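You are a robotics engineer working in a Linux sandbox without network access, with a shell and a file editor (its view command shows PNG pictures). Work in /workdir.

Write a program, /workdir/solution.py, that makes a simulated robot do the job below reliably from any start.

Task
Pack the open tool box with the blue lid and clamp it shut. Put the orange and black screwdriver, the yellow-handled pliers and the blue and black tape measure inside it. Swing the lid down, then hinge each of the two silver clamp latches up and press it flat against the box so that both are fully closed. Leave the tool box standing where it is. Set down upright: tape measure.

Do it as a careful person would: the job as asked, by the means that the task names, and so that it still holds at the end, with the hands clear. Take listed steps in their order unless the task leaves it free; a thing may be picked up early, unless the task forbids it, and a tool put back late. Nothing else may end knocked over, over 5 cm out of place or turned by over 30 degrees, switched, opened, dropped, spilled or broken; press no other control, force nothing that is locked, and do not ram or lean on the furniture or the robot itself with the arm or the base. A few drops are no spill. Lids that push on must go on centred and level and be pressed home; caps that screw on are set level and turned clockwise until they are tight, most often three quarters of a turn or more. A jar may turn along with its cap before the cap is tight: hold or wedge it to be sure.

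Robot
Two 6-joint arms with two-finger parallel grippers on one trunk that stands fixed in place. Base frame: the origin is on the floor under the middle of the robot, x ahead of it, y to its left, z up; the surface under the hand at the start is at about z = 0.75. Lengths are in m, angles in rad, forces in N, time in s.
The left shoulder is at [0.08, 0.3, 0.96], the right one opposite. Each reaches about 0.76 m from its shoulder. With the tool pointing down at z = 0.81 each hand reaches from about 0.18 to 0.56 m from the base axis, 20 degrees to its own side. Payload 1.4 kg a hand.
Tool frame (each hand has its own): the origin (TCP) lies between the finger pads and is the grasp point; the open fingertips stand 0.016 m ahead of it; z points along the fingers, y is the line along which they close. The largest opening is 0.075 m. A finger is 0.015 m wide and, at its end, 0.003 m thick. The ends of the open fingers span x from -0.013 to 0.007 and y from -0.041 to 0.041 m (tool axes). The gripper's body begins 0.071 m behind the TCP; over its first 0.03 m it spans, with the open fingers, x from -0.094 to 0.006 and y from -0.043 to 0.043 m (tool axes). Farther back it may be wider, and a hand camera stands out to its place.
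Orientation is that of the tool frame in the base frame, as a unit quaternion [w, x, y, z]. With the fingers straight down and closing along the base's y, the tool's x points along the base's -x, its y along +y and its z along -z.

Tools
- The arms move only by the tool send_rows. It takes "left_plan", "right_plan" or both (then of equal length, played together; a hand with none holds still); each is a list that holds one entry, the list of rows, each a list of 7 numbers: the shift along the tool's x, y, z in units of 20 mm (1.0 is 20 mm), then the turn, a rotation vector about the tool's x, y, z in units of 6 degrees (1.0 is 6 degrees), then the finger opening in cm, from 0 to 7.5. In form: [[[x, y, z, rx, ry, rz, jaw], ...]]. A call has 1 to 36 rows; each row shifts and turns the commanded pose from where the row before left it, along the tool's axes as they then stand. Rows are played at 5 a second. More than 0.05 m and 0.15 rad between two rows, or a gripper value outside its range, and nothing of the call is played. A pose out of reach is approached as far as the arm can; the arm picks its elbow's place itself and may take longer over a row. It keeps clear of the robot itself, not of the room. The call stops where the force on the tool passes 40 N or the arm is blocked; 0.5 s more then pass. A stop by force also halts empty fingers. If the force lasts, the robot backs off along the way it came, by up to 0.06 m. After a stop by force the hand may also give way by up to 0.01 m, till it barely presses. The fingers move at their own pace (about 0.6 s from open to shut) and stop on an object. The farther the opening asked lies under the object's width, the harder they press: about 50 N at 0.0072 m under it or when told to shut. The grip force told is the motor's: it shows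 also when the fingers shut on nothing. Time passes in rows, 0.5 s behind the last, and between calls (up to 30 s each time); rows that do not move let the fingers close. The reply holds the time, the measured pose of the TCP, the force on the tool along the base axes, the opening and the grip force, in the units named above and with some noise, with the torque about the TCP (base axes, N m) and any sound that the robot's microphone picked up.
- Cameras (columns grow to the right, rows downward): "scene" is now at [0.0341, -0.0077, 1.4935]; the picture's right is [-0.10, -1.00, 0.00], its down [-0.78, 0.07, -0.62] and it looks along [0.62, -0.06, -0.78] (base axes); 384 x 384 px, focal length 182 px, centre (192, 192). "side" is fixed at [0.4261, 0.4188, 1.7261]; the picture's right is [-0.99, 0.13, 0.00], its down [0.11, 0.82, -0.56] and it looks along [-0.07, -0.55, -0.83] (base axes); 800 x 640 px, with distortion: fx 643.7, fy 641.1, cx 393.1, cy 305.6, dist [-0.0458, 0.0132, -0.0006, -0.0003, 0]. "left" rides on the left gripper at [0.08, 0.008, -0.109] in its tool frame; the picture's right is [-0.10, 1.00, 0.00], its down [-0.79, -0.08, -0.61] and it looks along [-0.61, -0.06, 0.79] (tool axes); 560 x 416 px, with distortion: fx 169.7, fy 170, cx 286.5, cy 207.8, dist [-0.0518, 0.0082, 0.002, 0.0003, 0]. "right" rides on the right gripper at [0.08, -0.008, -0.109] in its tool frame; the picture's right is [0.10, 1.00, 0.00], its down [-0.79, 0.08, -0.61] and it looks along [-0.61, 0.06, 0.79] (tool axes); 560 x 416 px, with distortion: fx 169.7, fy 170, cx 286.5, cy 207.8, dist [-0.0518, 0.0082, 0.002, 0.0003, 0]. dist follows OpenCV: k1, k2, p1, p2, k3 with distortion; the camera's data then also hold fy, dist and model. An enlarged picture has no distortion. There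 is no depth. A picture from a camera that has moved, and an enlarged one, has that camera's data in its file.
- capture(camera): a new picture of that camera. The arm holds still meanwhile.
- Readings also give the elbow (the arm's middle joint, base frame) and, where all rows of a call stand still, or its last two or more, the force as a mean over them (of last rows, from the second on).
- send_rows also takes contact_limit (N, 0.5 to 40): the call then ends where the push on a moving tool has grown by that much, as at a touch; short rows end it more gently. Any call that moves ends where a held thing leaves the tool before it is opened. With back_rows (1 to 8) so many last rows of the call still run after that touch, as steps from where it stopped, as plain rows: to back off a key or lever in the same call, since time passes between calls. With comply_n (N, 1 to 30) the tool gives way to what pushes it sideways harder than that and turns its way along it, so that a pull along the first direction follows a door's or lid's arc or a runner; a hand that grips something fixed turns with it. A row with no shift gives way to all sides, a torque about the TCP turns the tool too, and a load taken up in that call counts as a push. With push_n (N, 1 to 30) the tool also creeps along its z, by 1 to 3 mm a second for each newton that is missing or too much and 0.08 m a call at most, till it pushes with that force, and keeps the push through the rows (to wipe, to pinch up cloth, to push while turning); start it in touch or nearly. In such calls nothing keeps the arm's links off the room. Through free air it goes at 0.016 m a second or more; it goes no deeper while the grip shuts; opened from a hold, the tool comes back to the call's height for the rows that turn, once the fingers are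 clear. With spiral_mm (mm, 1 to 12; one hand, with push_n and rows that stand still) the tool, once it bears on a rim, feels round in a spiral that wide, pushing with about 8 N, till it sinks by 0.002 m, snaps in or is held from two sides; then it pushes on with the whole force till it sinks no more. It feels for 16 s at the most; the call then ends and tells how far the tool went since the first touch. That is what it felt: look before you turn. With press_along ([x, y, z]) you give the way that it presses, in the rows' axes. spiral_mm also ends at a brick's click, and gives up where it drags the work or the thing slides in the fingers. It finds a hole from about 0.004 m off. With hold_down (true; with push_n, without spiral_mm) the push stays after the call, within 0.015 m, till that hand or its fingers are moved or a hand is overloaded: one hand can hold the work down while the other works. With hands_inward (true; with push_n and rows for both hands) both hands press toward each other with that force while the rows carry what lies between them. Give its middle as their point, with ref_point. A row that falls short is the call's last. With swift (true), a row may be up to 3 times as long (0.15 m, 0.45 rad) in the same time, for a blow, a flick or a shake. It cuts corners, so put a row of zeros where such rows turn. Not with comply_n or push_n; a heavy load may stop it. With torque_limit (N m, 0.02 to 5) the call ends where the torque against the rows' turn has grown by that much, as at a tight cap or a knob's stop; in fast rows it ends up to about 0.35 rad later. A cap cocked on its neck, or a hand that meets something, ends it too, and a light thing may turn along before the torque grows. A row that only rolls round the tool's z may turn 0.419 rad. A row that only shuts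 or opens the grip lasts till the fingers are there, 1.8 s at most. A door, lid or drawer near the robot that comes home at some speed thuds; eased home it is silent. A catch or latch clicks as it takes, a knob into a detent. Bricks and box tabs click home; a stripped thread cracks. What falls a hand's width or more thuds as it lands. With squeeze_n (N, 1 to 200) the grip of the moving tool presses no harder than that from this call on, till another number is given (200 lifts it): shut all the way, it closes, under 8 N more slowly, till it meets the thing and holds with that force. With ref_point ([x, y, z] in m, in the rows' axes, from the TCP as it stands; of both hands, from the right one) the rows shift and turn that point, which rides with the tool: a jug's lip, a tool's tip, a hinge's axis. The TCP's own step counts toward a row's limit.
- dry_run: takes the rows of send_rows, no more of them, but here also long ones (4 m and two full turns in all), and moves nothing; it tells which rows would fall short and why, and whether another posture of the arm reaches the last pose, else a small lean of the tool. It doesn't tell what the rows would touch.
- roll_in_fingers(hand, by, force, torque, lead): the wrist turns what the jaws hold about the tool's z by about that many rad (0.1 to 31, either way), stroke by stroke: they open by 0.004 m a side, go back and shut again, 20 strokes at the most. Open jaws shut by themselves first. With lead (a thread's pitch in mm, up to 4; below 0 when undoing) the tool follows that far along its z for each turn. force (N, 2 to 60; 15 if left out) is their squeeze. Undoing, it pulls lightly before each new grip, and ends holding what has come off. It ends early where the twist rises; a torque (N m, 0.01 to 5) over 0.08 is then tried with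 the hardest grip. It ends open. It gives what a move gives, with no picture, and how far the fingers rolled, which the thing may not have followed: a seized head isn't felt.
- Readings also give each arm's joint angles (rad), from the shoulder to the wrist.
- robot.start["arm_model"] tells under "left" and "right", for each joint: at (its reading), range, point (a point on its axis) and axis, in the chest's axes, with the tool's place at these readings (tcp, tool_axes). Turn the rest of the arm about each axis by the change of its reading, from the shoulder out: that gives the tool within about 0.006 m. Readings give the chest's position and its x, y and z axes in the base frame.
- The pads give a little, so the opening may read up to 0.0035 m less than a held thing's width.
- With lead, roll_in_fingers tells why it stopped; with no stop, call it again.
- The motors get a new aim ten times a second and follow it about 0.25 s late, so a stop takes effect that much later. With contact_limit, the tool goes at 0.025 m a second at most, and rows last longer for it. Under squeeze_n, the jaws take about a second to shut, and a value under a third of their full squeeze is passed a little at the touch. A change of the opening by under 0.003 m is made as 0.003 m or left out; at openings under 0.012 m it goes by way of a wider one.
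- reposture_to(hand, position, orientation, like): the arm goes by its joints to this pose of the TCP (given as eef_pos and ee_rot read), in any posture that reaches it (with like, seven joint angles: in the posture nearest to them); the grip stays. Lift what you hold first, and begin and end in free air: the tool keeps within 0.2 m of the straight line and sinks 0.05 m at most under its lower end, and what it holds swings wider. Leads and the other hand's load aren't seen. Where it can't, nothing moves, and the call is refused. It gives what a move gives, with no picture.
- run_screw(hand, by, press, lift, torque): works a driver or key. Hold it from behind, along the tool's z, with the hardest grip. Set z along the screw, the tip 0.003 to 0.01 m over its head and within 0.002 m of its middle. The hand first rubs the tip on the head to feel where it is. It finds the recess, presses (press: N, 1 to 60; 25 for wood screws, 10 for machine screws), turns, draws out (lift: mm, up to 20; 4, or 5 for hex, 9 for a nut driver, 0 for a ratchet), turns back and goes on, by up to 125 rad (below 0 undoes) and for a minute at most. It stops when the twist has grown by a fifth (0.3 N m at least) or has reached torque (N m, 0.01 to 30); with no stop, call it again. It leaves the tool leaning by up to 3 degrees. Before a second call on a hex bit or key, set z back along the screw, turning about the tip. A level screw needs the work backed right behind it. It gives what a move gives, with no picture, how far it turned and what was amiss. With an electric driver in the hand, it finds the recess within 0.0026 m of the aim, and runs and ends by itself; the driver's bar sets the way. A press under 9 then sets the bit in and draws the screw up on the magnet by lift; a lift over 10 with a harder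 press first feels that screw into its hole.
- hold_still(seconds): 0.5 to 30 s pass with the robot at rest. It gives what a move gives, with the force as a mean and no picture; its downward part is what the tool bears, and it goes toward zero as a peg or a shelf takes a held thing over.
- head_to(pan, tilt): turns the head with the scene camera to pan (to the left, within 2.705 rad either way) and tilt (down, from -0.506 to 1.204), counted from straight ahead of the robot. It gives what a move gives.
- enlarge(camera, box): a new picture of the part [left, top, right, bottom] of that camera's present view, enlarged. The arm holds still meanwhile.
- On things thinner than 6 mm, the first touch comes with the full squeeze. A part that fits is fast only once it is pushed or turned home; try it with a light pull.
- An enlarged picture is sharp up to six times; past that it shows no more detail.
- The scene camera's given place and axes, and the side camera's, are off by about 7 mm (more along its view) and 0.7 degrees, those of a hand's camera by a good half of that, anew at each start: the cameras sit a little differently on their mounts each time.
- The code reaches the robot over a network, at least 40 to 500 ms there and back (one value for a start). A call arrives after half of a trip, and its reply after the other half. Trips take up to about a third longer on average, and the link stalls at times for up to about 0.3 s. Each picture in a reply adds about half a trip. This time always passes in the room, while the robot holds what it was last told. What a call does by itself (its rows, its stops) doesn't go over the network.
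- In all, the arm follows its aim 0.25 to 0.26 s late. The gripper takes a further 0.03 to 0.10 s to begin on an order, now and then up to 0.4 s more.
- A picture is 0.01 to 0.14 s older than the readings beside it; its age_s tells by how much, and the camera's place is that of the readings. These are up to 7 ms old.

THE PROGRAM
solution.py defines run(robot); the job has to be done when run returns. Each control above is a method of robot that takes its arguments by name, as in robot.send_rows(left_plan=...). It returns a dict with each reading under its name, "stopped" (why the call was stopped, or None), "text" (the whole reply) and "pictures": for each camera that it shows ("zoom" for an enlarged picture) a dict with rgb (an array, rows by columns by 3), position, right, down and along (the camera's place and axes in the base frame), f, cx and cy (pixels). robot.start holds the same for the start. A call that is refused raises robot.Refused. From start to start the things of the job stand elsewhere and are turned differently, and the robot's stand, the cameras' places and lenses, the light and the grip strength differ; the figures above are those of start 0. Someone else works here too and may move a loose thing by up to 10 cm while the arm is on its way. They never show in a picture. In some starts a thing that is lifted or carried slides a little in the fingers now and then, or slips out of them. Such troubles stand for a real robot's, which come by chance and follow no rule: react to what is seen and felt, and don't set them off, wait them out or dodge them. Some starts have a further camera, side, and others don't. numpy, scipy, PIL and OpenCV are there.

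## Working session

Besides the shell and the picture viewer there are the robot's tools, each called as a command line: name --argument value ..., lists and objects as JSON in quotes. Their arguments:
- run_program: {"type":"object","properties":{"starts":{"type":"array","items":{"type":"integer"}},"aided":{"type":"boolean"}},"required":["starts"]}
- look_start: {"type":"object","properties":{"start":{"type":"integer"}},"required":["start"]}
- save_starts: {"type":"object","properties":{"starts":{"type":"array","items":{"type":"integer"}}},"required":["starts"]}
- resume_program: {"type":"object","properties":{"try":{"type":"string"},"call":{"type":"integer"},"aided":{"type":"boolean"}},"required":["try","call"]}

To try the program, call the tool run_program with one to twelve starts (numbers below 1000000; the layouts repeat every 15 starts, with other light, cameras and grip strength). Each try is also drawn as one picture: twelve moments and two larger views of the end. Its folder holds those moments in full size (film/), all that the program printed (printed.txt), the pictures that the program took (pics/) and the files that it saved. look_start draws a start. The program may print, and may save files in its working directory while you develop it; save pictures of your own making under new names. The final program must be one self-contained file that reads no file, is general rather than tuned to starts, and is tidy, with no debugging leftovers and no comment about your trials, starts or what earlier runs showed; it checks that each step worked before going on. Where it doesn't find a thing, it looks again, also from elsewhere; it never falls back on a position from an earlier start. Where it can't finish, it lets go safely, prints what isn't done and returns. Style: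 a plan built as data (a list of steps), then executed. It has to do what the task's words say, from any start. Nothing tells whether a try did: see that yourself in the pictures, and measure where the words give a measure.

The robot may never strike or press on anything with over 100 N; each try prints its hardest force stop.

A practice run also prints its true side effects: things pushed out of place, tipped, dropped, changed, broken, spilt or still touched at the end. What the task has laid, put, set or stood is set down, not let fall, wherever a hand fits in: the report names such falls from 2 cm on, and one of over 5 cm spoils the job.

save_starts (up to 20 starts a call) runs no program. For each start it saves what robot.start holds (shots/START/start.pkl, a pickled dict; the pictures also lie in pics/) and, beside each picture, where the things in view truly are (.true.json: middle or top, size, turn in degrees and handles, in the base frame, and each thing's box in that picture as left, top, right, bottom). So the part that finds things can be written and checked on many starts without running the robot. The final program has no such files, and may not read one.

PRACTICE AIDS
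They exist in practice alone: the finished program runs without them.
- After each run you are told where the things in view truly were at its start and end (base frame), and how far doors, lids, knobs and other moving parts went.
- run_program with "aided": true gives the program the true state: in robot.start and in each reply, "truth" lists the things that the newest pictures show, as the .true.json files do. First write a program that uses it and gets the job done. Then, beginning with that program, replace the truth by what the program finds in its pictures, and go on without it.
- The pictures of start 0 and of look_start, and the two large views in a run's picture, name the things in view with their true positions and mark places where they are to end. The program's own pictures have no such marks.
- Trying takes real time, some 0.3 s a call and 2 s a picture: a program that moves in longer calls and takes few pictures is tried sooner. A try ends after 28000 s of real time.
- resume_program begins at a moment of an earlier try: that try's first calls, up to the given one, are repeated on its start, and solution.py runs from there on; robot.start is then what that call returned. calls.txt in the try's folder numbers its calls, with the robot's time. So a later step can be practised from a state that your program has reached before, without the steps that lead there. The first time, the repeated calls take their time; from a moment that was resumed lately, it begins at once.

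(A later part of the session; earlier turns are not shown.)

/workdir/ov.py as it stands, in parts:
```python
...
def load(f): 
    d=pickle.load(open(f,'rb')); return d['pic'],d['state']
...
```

```bash
cd /workdir && ls && cat src/base.py && ls runs runs/014_start4 && cat ov.py
```

```text
brief.py
mont.py
ov.py
pics
runs
shots
show_truth.py
solution.py
src
start0
t.py
tile.py
v
import numpy as np, cv2, pickle
from scipy.spatial.transform import Rotation as Rot
UP=np.array([0,0,1.])
def unit(v): v=np.asarray(v,float); return v/np.linalg.norm(v)
def rot(v): return Rot.from_rotvec(v).as_matrix()
def rotvec(R): return Rot.from_matrix(R).as_rotvec()
def wrap(a): return (a+np.pi)%(2*np.pi)-np.pi
def frame(z,x):
    z=unit(z); x=unit(np.asarray(x,float)-z*(z@x)); return np.column_stack([x,np.cross(z,x),z])
class Kin:
    def __init__(s,m,chest):
        pt=np.array(m['point'])+chest; ax=np.array(m['axis']); R0=np.array(m['tool_axes']).T; tcp=np.array(m['tcp'])+chest
        s.base=pt[0]; s.off=np.hypot(*(pt[1]-pt[0])[:2]); s.h=pt[1][2]
        s.l1=np.linalg.norm(pt[3]-pt[1]); s.l2=np.linalg.norm(pt[4]-pt[3])
        W=pt[6]+ax[6]*((pt[5]-pt[6])@ax[6]); s.w=R0.T@(W-tcp); s.l3=np.linalg.norm(pt[4]-W)
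        k=[0,1,3,4,5,6]; s.lim=np.array(m['range'])[k]
        s.sign=np.array([ax[0][2],-1,-1,-1,ax[5][0],-ax[6][2]]).round()
        s.zero=np.array(m['at'])[k]-s.sign*s.solve(tcp,R0)[0]
    def solve(s,p,R):
        W=p+R@s.w; az=np.arctan2(*(W-s.base)[1::-1]); er=np.array([np.cos(az),np.sin(az),0]); n=np.cross(UP,er)
        z=R[:,2]; yaw=np.arcsin(np.clip(z@n,-1,1)); d=unit(z-(z@n)*n); P=W-s.l3*d
        S=np.array([*(s.base+s.off*er)[:2],s.h]); r,h=(P-S)@er,P[2]-s.h; D=np.hypot(r,h)
        a=np.arctan2(h,r)+np.arccos(np.clip((s.l1**2+D*D-s.l2**2)/(2*s.l1*D),-1,1))
        b=np.arctan2(h-s.l1*np.sin(a),r-s.l1*np.cos(a)); c=np.arctan2(d[2],d@er); x0=np.cross(n,d)
        roll=np.arctan2(np.cross(z,x0)@R[:,0],x0@R[:,0])
        E=S+s.l1*(np.cos(a)*er+np.sin(a)*UP)
        return np.array([az,a,wrap(b-a),wrap(c-b),yaw,roll]),s.l1+s.l2-D,(S,E,P,W,x0)
    def joints(s,p,R):
        a,slack,_=s.solve(p,R); return s.zero+s.sign*a,slack
    def margin(s,p,R):
        q,slack=s.joints(p,R); return min((q-s.lim[:,0]).min(),(s.lim[:,1]-q).min(),slack*10)
class Arm:
    def __init__(s,rig,side):
        s.rig=rig; s.side=side; s.kin=Kin(rig.model[side],rig.chest); s.aim=s.pose; s.jaw=min(s.opening,0.075)
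    def rd(s,k): return s.rig.state[s.side+'_'+k]
    @property
    def pose(s):
        w,x,y,z=s.rd('ee_rot'); return np.array(s.rd('eef_pos'),float),Rot.from_quat([x,y,z,w]).as_matrix()
    @property
    def opening(s): return float(s.rd('opening'))
    def rows(s,poses,step=0.03,turn=0.12):
        p,R=s.aim; rows=[]
        for q,Q in poses:
            rv=rotvec(R.T@Q); n=max(1,int(np.ceil(max(np.linalg.norm(q-p)/step,np.linalg.norm(rv)/turn))))
            d=(q-p)/n
            for i in range(n):
                rows.append([*(R.T@d/0.02),*(rv/n/np.radians(6)),s.jaw*100]); R=R@rot(rv/n)
            p=q
        return [[float(v) for v in r] for r in rows]
    def go(s,*poses,step=0.03,turn=0.12,jaw=None,still=0,**kw):
        if jaw is not None: s.jaw=jaw
        rows=s.rows(poses,step,turn)+[[0,0,0,0,0,0,s.jaw*100]]*still
        for i in range(0,len(rows),36):
            r=s.rig.call('send_rows',**{s.side+'_plan':[rows[i:i+36]]},**kw)
            if r['stopped']: s.aim=s.pose; print('  STOP',r['stopped']); return r
        if poses: s.aim=poses[-1]
        return r
    def tell(s,tag=''):
        p,R=s.pose
        print(tag,s.side,'p',p.round(4),'err mm',((p-s.aim[0])*1e3).round(1),'deg',np.degrees(rotvec(R@s.aim[1].T)).round(1),'F',s.rd('ft_force'),'jaw',s.opening,s.rd('grasp_force'),[l for l in s.rig.last['text'].split('\n') if not l.startswith(('left_','right_','chest','head','clock')) and 'joints allow' not in l])
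class Rig:
    def __init__(s,robot):
        s.robot=robot; s.state=dict(robot.start); s.last=robot.start; s.log=[]; s.n=0
        s.model=robot.start.get('arm_model') or MODEL; s.chest=np.array(s.state['chest position'])
        s.left=Arm(s,'left'); s.right=Arm(s,'right')
    def call(s,name,**kw):
        r=getattr(s.robot,name)(**kw); s.state.update(r); s.last=r; s.n+=1
        return r
    def snap(s,tag,cam,box=None):
        r=s.call('capture',camera=cam) if box is None else s.call('enlarge',camera=cam,box=[float(b) for b in box])
        pic=next(iter(r['pictures'].values()))
        pickle.dump(dict(pic=pic,state={k:v for k,v in s.state.items() if k!='pictures'}),open(tag+'.pkl','wb'))
        cv2.imwrite(tag+'.png',pic['rgb'][:,:,::-1]); return pic
    def zoom(s,tag,cam,P,r):
        c=s.views[cam]; d=np.array(P)-c['position']; z=d@c['along']; u=c['cx']+c['f']*(d@c['right'])/z; v=c['cy']+c['f']*(d@c['down'])/z
        h=r*c['f']/z; H,W=c['rgb'].shape[:2]; w=h*W/H; u=np.clip(u,w,W-w); v=np.clip(v,h,H-h)
        return s.snap(tag,cam,[u-w,v-h,u+w,v+h])
    def truth(s):
        t=s.state['truth']; t=t['things'] if isinstance(t,dict) else t
        return {x['name']+('F' if 'top' in x else ''):x for x in t}
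np.set_printoptions(suppress=True,linewidth=200)
MODEL={'left': {'at': [-0.00506, 0.46513, 0.0, 1.6256, 1.04161, 1.56486, -0.00471], 'range': [[-2.58309, 3.01942], [-1.53589, 2.05949], [0.0, 0.0], [0.03491, 3.05433], [-1.53589, 1.53589], [0.03491, 3.10669], [-2.05949, 2.05949]], 'point': [[0.06, 0.3, -0.0409], [0.08, 0.3001, 0.0], [0.08, 0.3001, 0.0], [0.1984, 0.3007, 0.236], [0.4408, 0.3019, 0.1663], [0.481, 0.3021, 0.0927], [0.4418, 0.3017, 0.057]], 'axis': [[0.0, 0.0, -1.0], [-0.005, 1.0, 0.0], [0.0, 0.0, 0.0], [-0.005, 1.0, 0.0], [-0.005, 1.0, 0.0], [0.9999, 0.005, 0.0091], [-0.0092, 0.0059, 0.9999]], 'slides': [False, False, False, False, False, False, False], 'tcp': [0.399, 0.3009, -0.0744], 'tool_axes': [[-1.0, -0.0003, -0.0092], [-0.0002, 1.0, -0.0059], [0.0092, -0.0059, -0.9999]]}, 'right': {'at': [-0.00436, 0.4681, 0.0, 1.62822, 1.04824, 1.57725, -0.00524], 'range': [[-2.58309, 3.01942], [-1.53589, 2.05949], [0.0, 0.0], [0.03491, 3.05433], [-1.53589, 1.53589], [0.03491, 3.10669], [-2.05949, 2.05949]], 'point': [[0.06, -0.3, -0.0409], [0.08, -0.3001, 0.0], [0.08, -0.3001, 0.0], [0.1991, -0.3006, 0.2356], [0.4411, -0.3016, 0.1646], [0.4804, -0.3018, 0.0905], [0.4408, -0.3019, 0.0553]], 'axis': [[0.0, 0.0, 1.0], [0.0043, 1.0, 0.0], [0.0, 0.0, 0.0], [0.0043, 1.0, 0.0], [0.0043, 1.0, 0.0], [-1.0, 0.0043, 0.0028], [-0.0028, -0.0064, -1.0]], 'slides': [False, False, False, False, False, False, False], 'tcp': [0.3965, -0.3028, -0.0755], 'tool_axes': [[-1.0, -0.0009, 0.0028], [-0.0009, 1.0, -0.0064], [-0.0028, -0.0064, -1.0]]}}
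class Box:
    def __init__(s,c,yaw):
        s.o=np.array([c[0],c[1],c[2]]); s.R=rot([0,0,yaw]); s.u,s.v=s.R[:,0],s.R[:,1]
    def at(s,u,v,z): return s.o+s.R@np.array([u,v,z])
    def lid_axes(s,a): return -np.cos(a)*s.v+np.sin(a)*UP, np.sin(a)*s.v+np.cos(a)*UP
    def lid(s,a,u,r,n):
        er,en=s.lid_axes(a); return s.at(u,.102,.124)+r*er+n*en
def true_box(g):
    t=g.truth()['tool box']; B=Box([*t['centre'][:2],t['foot_top_z'][0]],np.radians(t['yaw'])); B.o=B.o+.0045*B.v; return B
def tstate(g):
    T=g.truth(); return [T[n]['now'] if n in T else None for n in('tool box lid','left tool box latch','right tool box latch')],T['tool box']['centre'],T['tool box']['yaw']
LAY={0:(.552,-.198),1:(.587,-.092),3:(.622,-.057),5:(.622,-.127),6:(.516,-.163)}
runs:
003_start5
004_start6
005_start6
006_start1
007_start1
008_start1
009_start1
010_start1
011_start1
012_start1
013_start1
014_start4

runs/014_start4:
calls.txt
film
film.png
pics
pl.pkl
pl.png
plw.pkl
plw.png
printed.txt
scene_box.pkl
scene_box.png
scene_cross.pkl
scene_cross.png
scene_left.pkl
scene_left.png
scene_pliers.pkl
scene_pliers.png
scene_tape.pkl
scene_tape.png
sd.pkl
sd.png
sdw.pkl
sdw.png
side_box.pkl
side_box.png
side_cross.pkl
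side_cross.png
side_left.pkl
side_left.png
side_pliers.pkl
side_pliers.png
side_tape.pkl
side_tape.png
solution.py
tp.pkl
tp.png
tpw.pkl
tpw.png
import pickle,cv2,numpy as np
from scipy.spatial.transform import Rotation as Rot
def load(f): 
    d=pickle.load(open(f,'rb')); return d['pic'],d['state']
def pose(st,side):
    w,x,y,z=st[side+'_ee_rot']; return np.array(st[side+'_eef_pos']),Rot.from_quat([x,y,z,w]).as_matrix()
def proj(c,P):
    d=np.atleast_2d(P)-c['position']; z=d@c['along']; x=d@c['right']/z; y=d@c['down']/z
    if 'dist' in c:
        k1,k2,p1,p2,k3=c['dist']; r2=x*x+y*y; g=1+k1*r2+k2*r2*r2
        x,y=x*g+2*p1*x*y+p2*(r2+2*x*x),y*g+p1*(r2+2*y*y)+2*p2*x*y
    return np.c_[c['cx']+c['f']*x,c['cy']+c.get('fy',c['f'])*y]
def show(c,k=1,g=0.6): return cv2.resize((255*(c['rgb'][:,:,::-1]/255.)**g).astype(np.uint8),None,fx=k,fy=k,interpolation=cv2.INTER_CUBIC)
def line(im,c,A,B,k=1,col=(0,255,255)):
    P=proj(c,np.linspace(A,B,12))*k-0.5
    cv2.polylines(im,[np.int32(P*16)],False,col,1,cv2.LINE_AA,4)
```

```bash
cd /workdir && cat src/e2.py src/e4.py src/e6.py src/e7.py; cat tile.py
```

```text
def lidpose(B,a,back=0,r=.16,n=.025):
    a=np.radians(a); er,en=B.lid_axes(a); f=np.radians(20); z=B.u*np.cos(f)-er*np.sin(f); x=np.cross(en,z); d=np.radians(15)
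    z=z*np.cos(d)-en*np.sin(d)*np.cos(a); return B.lid(a,-.19,r,n)-back*unit(z),frame(z,x)
def run(robot):
    g=Rig(robot); g.views=dict(robot.start['pictures']); L,R=g.left,g.right; B=true_box(g)
    p0,R0=L.aim
    L.go((p0+[0,0,.12],R0),lidpose(B,105,.08)); L.tell('pre')
    g.snap('h0','left')
    L.go(lidpose(B,105),step=.01); L.tell('in'); g.snap('h1','left')
    prev=105
    for a in(95,85,75,60,45,30,15,8):
        L.go(*[lidpose(B,b) for b in np.linspace(prev,a,5)[1:]],step=.01); prev=a
        t0=tstate(g); g.snap('s%d'%a,'scene'); p,Q=L.pose
        print(a,t0[0][0],tstate(g),((p-L.aim[0])*1e3).round(1),L.rd('ft_force'))
    g.snap('h2','left'); g.zoom('z2','side',L.pose[0],.15)
    L.go(lidpose(B,8,.06),step=.004); L.tell('out'); g.snap('s0','scene'); print(tstate(g))
    g.snap('h3','left'); g.zoom('z3','side',B.at(0,0,.1),.2); g.zoom('z4','scene',B.at(0,0,.1),.26);g.zoom('z5','scene',B.at(-.11,-.11,.11),.08)
def run(robot):
    g=Rig(robot); L,R=g.left,g.right
    g.views={c:g.snap('v'+c,c) for c in('scene','side')}
    B=true_box(g)
    z=unit(B.u*1.0-UP); Ql=frame(z,-B.u); P=B.at(-.1,.04,.17)-.016*z
    L.go((L.aim[0]+[-.02,.05,.1],L.aim[1]),(P+.04*UP,Ql),(P+.008*UP,Ql),jaw=0); print(L.kin.margin(P,Ql))
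    L.go(still=10,push_n=20,hold_down=True,press_along=[float(x) for x in Ql.T@-UP]); L.tell('hold'); print(tstate(g))
    for U in(.112,-.112):
        def tip(a,r=.05,n=-.008,u=U):
            a=np.radians(a); e=-np.sin(a)*B.v+np.cos(a)*UP; m=np.cos(a)*B.v+np.sin(a)*UP
            return B.at(u,-.105,.091)+r*e+n*m
        th=np.radians(45); z=B.v*np.cos(th)-UP*np.sin(th); Q=frame(z,-UP)
        R.go((R.aim[0]+[0,0,.04],R.aim[1]),(tip(90)-.06*z,Q),jaw=.06)
        R.go((tip(90)-.008*z,Q),step=.01); R.go(jaw=0,still=3,squeeze_n=6); R.tell('grip')
        lag=np.zeros(3)
        for a in(70,50,35,25):
            R.go((tip(a)-.008*z+lag,Q),step=.004); lag=R.aim[0]-R.pose[0]; print(a,(lag*1e3).round(),tstate(g))
        g.snap('h3%d'%(U>0),'right',[180,100,390,256])
        R.go((R.pose[0],Q)); R.go(jaw=.06,still=3); print(tstate(g))
        R.go((R.aim[0]-.04*B.v,Q),step=.01); R.go(jaw=0,still=3,squeeze_n=200)
        th=np.radians(35); z=B.v*np.cos(th)-UP*np.sin(th); Q=frame(z,-UP); P=tip(0,.022,-.012)-.016*z
        R.go((P-.04*B.v,Q))
        for d in(.015,.005,-.005,-.012,-.02,-.027,-.035,-.045):
            R.go((P-d*B.v,Q),step=.004); print(tstate(g),end=''); R.tell(d)
        g.snap('h5%d'%(U>0),'right',[180,100,390,256])
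        R.go((P-.06*B.v,Q)); print(tstate(g));  g.snap('h6%d'%(U>0),'right',[180,100,390,256]); g.zoom('z6%d'%(U>0),'scene',tip(0),.07); L.tell('hold')
def run(robot):
    g=Rig(robot); L,R=g.left,g.right
    g.views={c:g.snap('v'+c,c) for c in('scene','side')}
    B=true_box(g)
    L.go((L.pose[0]+.05*UP,L.pose[1]),(L.pose[0]+.1*UP+[-.1,.15,0],L.pose[1]))
    th=np.radians(40); z=B.v*np.cos(th)-UP*np.sin(th); y=B.v*np.sin(th)+UP*np.cos(th)
    P=B.at(.112,-.129,.137)+y*.0235+z*(.012-.016)
    for sx in(1,-1): print(R.kin.margin(P,frame(z,sx*B.u)))
    Q=frame(z,-B.u)
    R.go((R.aim[0]+[0,0,.03]-.03*B.v,R.aim[1]),(B.at(.112,-.129,.137)+y*.0235-.05*z,Q),jaw=.072); R.tell('pre')
    R.go((P,Q),step=.005); R.go((2*P-R.pose[0],Q)); R.tell('in')
    g.snap('h0','right',[180,100,390,256]); g.zoom('z0','scene',B.at(.112,-.11,.15),.06)
    for f in(8,15,25,35,200):
        R.go(jaw=0,still=5,squeeze_n=f); print(tstate(g),end=''); R.tell(f)
        g.snap('h%d'%f,'right',[180,100,390,256])
    R.go(jaw=.072,still=3); R.go((P-.05*z,Q)); print(tstate(g)); g.zoom('z1','scene',B.at(.112,-.11,.15),.06)
def run(robot):
    g=Rig(robot); g.views=dict(robot.start['pictures']); L,R=g.left,g.right; B=true_box(g); T=g.truth()
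    for cam in('side','scene'):
        for n,r in(('cross screwdriver',.11),('pliers',.11),('tape measure',.06),('left tool box latch',.06)):
            g.zoom(cam+'_'+n.split()[0],cam,T[n]['centre'],r)
        g.zoom(cam+'_box',cam,B.at(0,.03,.12),.27)
    def look(tag,cam,target,up,r):
        al=unit(target-cam); dn=unit(up-al*(al@up)); C=np.column_stack([np.cross(dn,al),dn,al])
        M=np.array([[-0.10,1,0],[-.79,-.08,-.61],[-.61,-.06,.79]]).T; U_,_,V=np.linalg.svd(M); Q=C@(U_@V).T; P=cam-Q@[.08,.008,-.109]
        print(tag,L.kin.margin(P,Q),P)
        L.go((L.aim[0]+.05*UP,L.aim[1]),(P+.05*UP,Q),(P,Q)); g.views['left']=g.snap(tag+'w','left'); g.zoom(tag,'left',target,r)
    t=np.array(T['tape measure']['centre']); p=np.array(T['pliers']['centre'])
    look('tp',t-.25*B.u+.05*UP,t-.02*UP,UP,.07)
    look('pl',p-.06*B.u+.25*UP,p+.0*B.u,B.u,.11)
    s=np.array(T['cross screwdriver']['centre'])
    look('sd',s-.08*B.u+.05*B.v+.27*UP,s,B.u+.3*B.v,.11)
import sys,cv2,numpy as np,os
out=sys.argv[1];cols=int(sys.argv[2]);H=int(sys.argv[3]);g=float(os.environ.get('G',1))
ims=[]
for f in sys.argv[4:]:
    im=cv2.imread(f);sc=H/im.shape[0]
    im=cv2.resize(im,None,fx=sc,fy=sc,interpolation=cv2.INTER_AREA if sc<1 else cv2.INTER_CUBIC)
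    im=(255*(im/255.)**g).astype(np.uint8)
    cv2.putText(im,os.path.basename(f)[:-4],(5,16),0,0.5,(0,255,255),1); ims.append(im)
h=max(i.shape[0] for i in ims);w=max(i.shape[1] for i in ims)
rows=-(-len(ims)//cols);M=np.zeros((rows*h,cols*w,3),np.uint8)
for k,i in enumerate(ims): M[k//cols*h:k//cols*h+i.shape[0],k%cols*w:k%cols*w+i.shape[1]]=i
cv2.imwrite(out,M)
```

```bash
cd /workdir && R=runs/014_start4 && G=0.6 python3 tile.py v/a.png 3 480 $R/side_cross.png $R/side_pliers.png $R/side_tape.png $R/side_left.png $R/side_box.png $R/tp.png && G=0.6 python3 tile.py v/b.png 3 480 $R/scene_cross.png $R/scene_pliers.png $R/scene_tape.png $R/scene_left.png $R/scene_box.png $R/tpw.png
```

```text
(no output)
```

View /workdir/v/a.png

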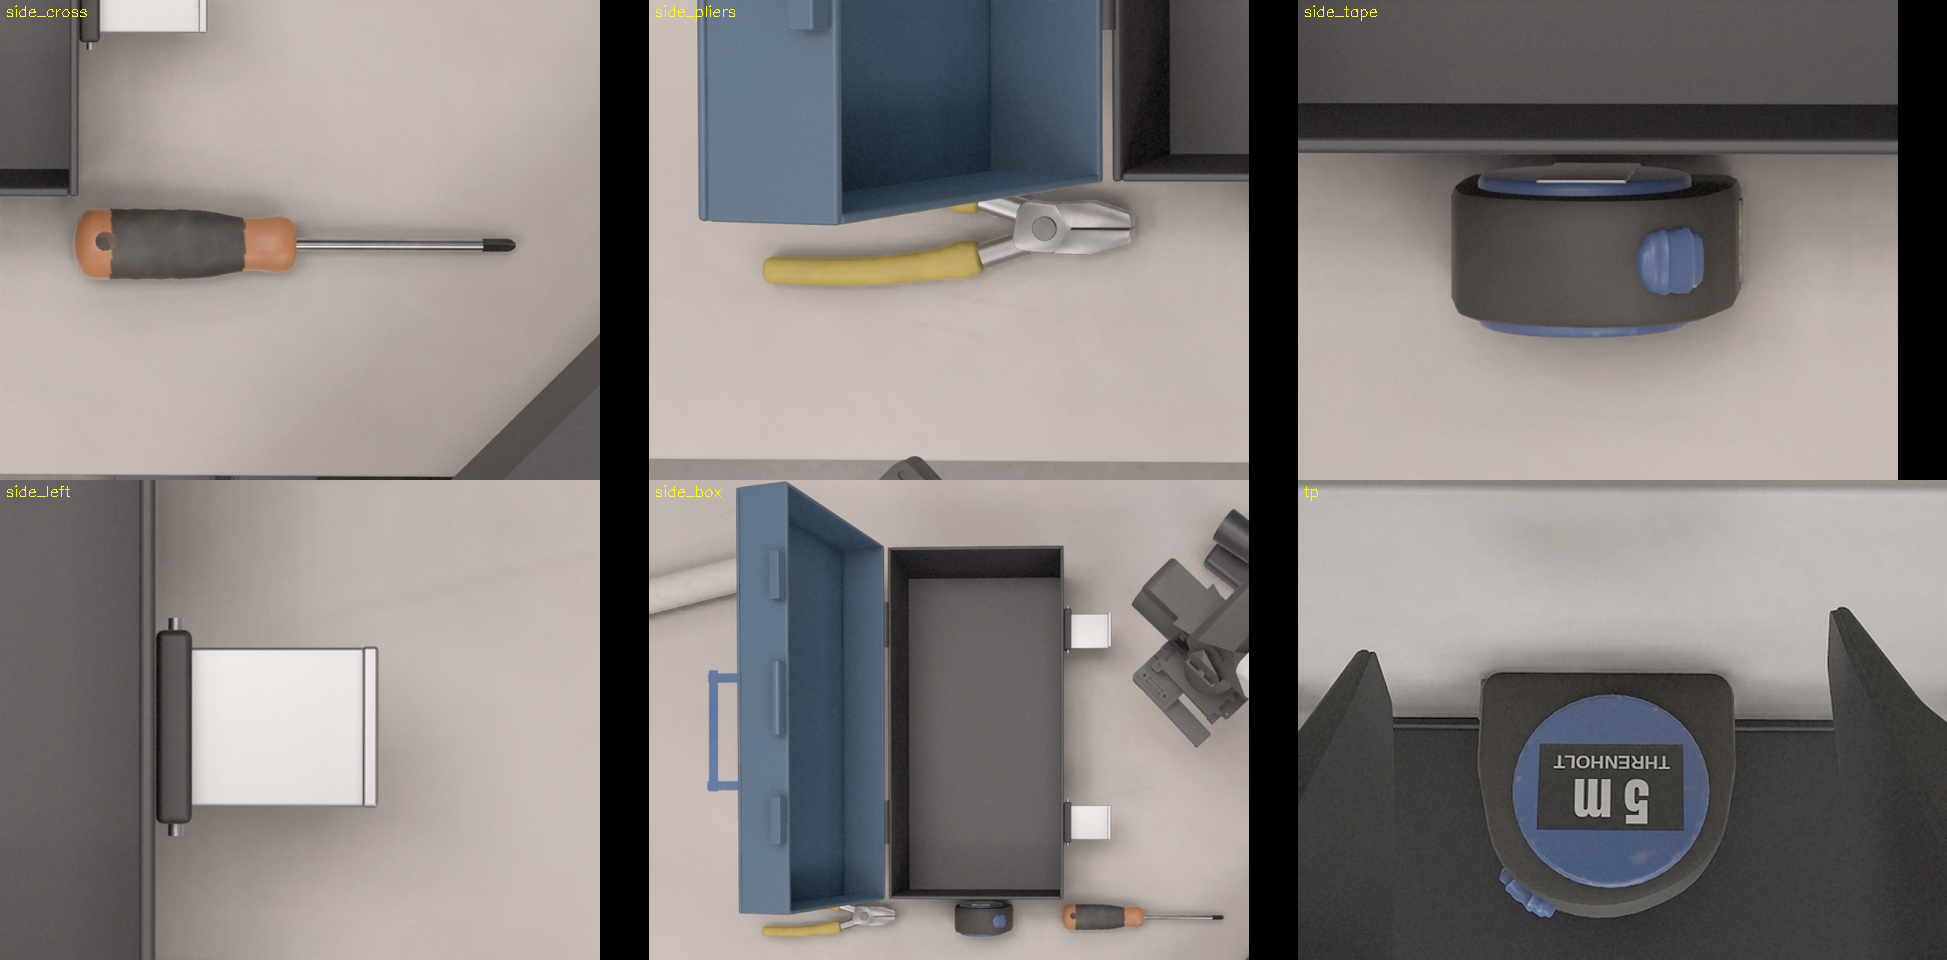

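View /workdir/v/b.png

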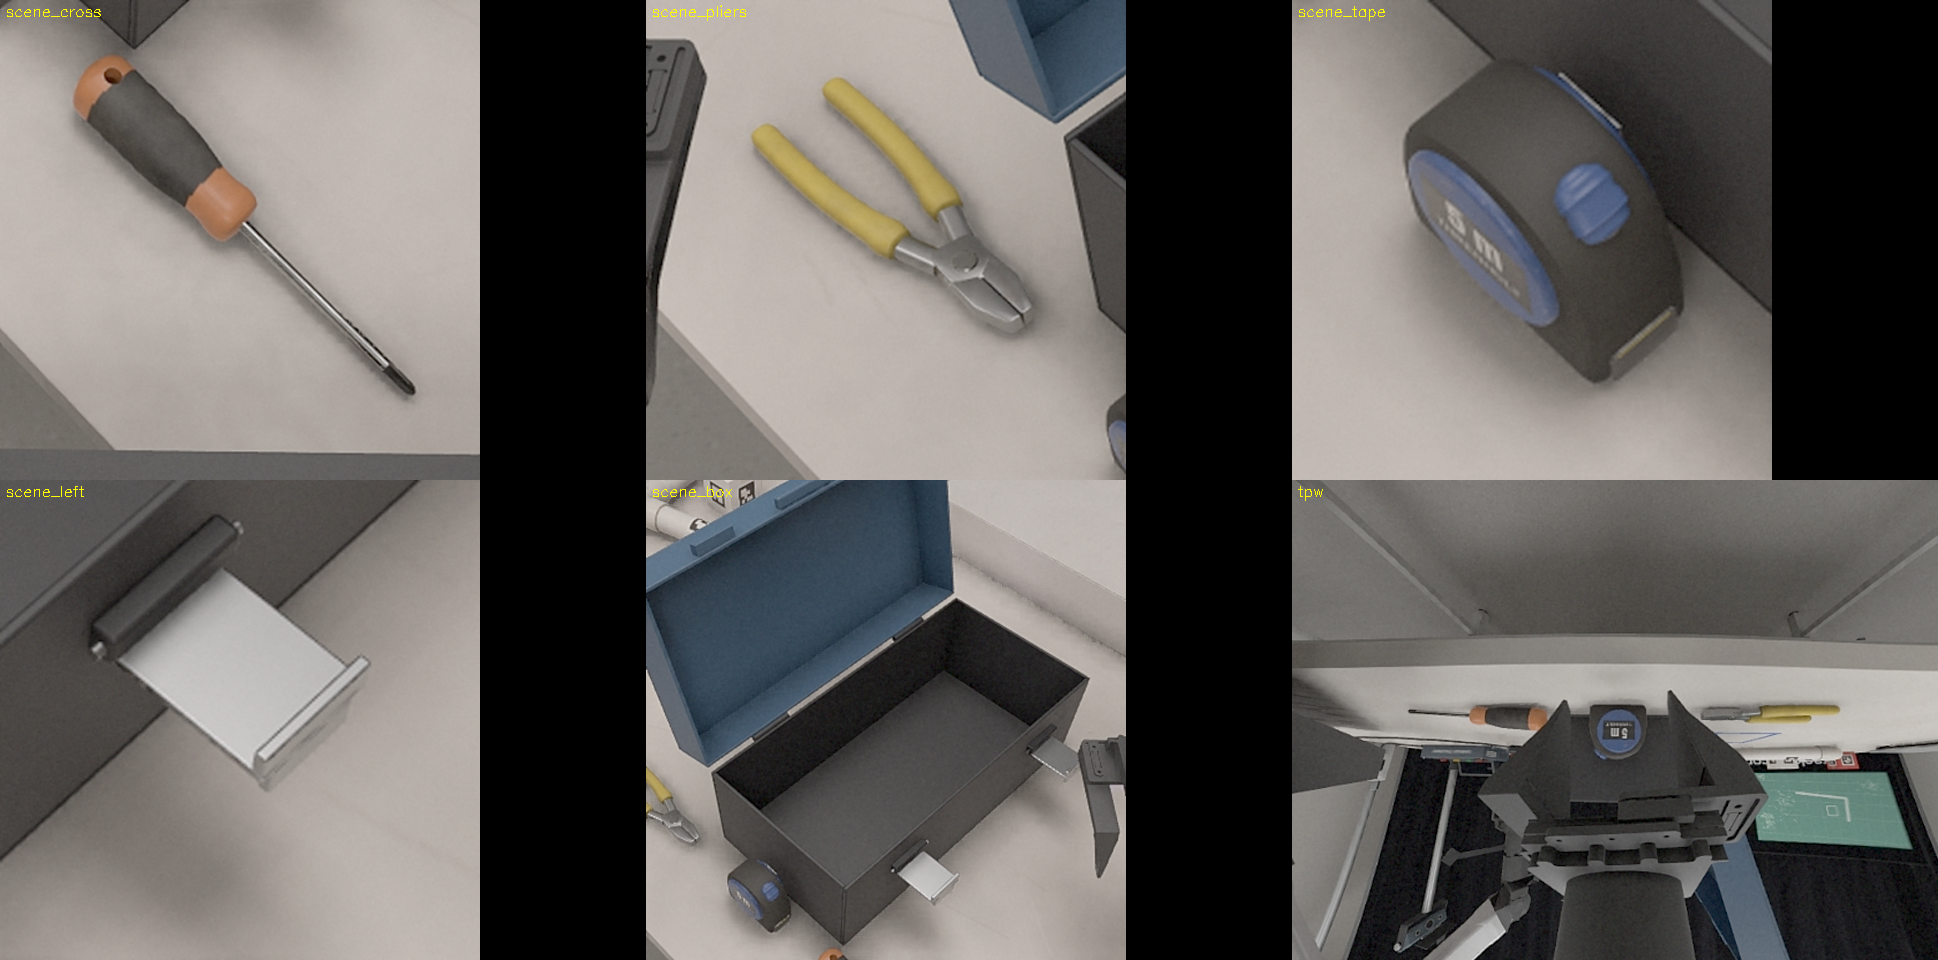

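```bash
cd /workdir && python3 - <<'E'
import json,glob
t=json.load(open('shots/4/pics/000_scene.true.json')) if glob.glob('shots/4/pics/000_scene.true.json') else None
print(glob.glob('shots/4/pics/*'))
th=t['things'] if isinstance(t,dict) else t
for x in th: print(x)
E
G=0.7 python3 tile.py v/a.png 4 480 shots/0/pics/*scene.png shots/1/pics/*scene.png shots/3/pics/*scene.png shots/5/pics/*scene.png shots/6/pics/*scene.png shots/7/pics/*scene.png shots/22/pics/*scene.png shots/999999/pics/*scene.png
```

```text
['shots/4/pics/000_scene.png', 'shots/4/pics/000_left.json', 'shots/4/pics/000_left.png', 'shots/4/pics/000_side.true.json', 'shots/4/pics/000_scene.json', 'shots/4/pics/000_scene.true.json', 'shots/4/pics/000_right.true.json', 'shots/4/pics/000_right.png', 'shots/4/pics/000_left.true.json', 'shots/4/pics/000_side.json', 'shots/4/pics/000_right.json', 'shots/4/pics/000_side.png']
{'name': 'cross screwdriver', 'centre': [0.283, -0.071, 0.765], 'size': [0.204, 0.034, 0.031], 'yaw': -135.0, 'tilt': 0, 'foot_top_z': [0.75, 0.781], 'handles': [[0.323, -0.031, 0.765]], 'box': [191, 218, 231, 258]}
{'name': 'tool box', 'top': [0.587, -0.092, 0.754], 'size': [0.376, 0.18], 'yaw': -45.0}
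{'name': 'pliers', 'centre': [0.56, 0.217, 0.758], 'size': [0.173, 0.04, 0.016], 'yaw': -135.0, 'tilt': 1, 'foot_top_z': [0.748, 0.767], 'handles': [[0.594, 0.24, 0.757]], 'box': [135, 172, 162, 191]}
{'name': 'tape measure', 'centre': [0.424, 0.071, 0.783], 'size': [0.072, 0.032, 0.067], 'yaw': -135.0, 'tilt': 1, 'foot_top_z': [0.75, 0.817], 'box': [169, 195, 185, 214]}
{'name': 'tool box lid', 'centre': [0.706, 0.028, 0.965], 'handles': [[0.702, 0.023, 1.076]], 'moves': 'turns', 'axis': [-0.71, 0.71, 0.0], 'pivot': [0.659, -0.02, 0.874], 'now': 105.0, 'shut_open': [0.0, 105.0], 'box': [139, 82, 227, 172]}
{'name': 'left tool box latch', 'centre': [0.412, -0.108, 0.832], 'handles': [[0.399, -0.121, 0.824]], 'moves': 'turns', 'axis': [0.71, -0.71, 0.0], 'pivot': [0.433, -0.087, 0.841], 'now': 90.0, 'shut_open': [0.0, 90.0], 'box': [211, 194, 228, 207]}
{'name': 'right tool box latch', 'centre': [0.571, -0.267, 0.832], 'handles': [[0.558, -0.279, 0.824]], 'moves': 'turns', 'axis': [0.71, -0.71, 0.0], 'pivot': [0.592, -0.245, 0.841], 'now': 90.0, 'shut_open': [0.0, 90.0], 'box': [245, 165, 259, 176]}
{'name': 'test lamp switch', 'centre': [0.464, -0.479, 0.779], 'handles': [[0.477, -0.478, 0.779]], 'moves': 'turns', 'axis': [-0.12, 0.99, 0.0], 'pivot': [0.463, -0.479, 0.778], 'now': 7.0, 'shut_open': [-7.0, 7.0], 'box': [300, 194, 309, 201]}
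{'name': 'violet test lamp', 'centre': [0.495, -0.475, 0.792], 'size': [0.072, 0.122, 0.083], 'yaw': 97.0, 'tilt': 0, 'foot_top_z': [0.75, 0.833], 'box': [292, 173, 314, 207]}
{'name': 'tool box', 'centre': [0.584, -0.095, 0.811], 'size': [0.4, 0.209, 0.123], 'yaw': -45.0, 'tilt': 0, 'foot_top_z': [0.75, 0.873], 'box': [165, 129, 262, 218]}
{'name': 'tracker power switch', 'centre': [0.386, -0.598, 0.8], 'handles': [[0.377, -0.589, 0.804]], 'moves': 'turns', 'axis': [-0.71, -0.71, 0.0], 'pivot': [0.385, -0.598, 0.799], 'now': -7.0, 'shut_open': [-7.0, 7.0]}
{'name': 'violet test lamp cord', 'centre': [0.216, -0.544, 0.756], 'corners': [[0.445, -0.442, 0.76], [0.445, -0.442, 0.76], [0.029, -0.664, 0.774], [0.029, -0.665, 0.781]], 'top_z': 0.795, 'box': [298, 206, 384, 304]}
{'name': 'log key', 'centre': [0.35, -0.633, 0.798], 'handles': [[0.35, -0.633, 0.804]], 'moves': 'slides', 'axis': [0.0, 0.0, -1.0], 'now': -0.0, 'shut_open': [0.0, 0.005]}
{'name': 'calibration key', 'centre': [0.315, -0.668, 0.798], 'handles': [[0.315, -0.668, 0.804]], 'moves': 'slides', 'axis': [0.0, 0.0, -1.0], 'now': -0.0, 'shut_open': [0.0, 0.005]}
{'name': 'record key', 'centre': [0.279, -0.704, 0.798], 'handles': [[0.279, -0.704, 0.804]], 'moves': 'slides', 'axis': [0.0, 0.0, -1.0], 'now': -0.0, 'shut_open': [0.0, 0.005]}
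```

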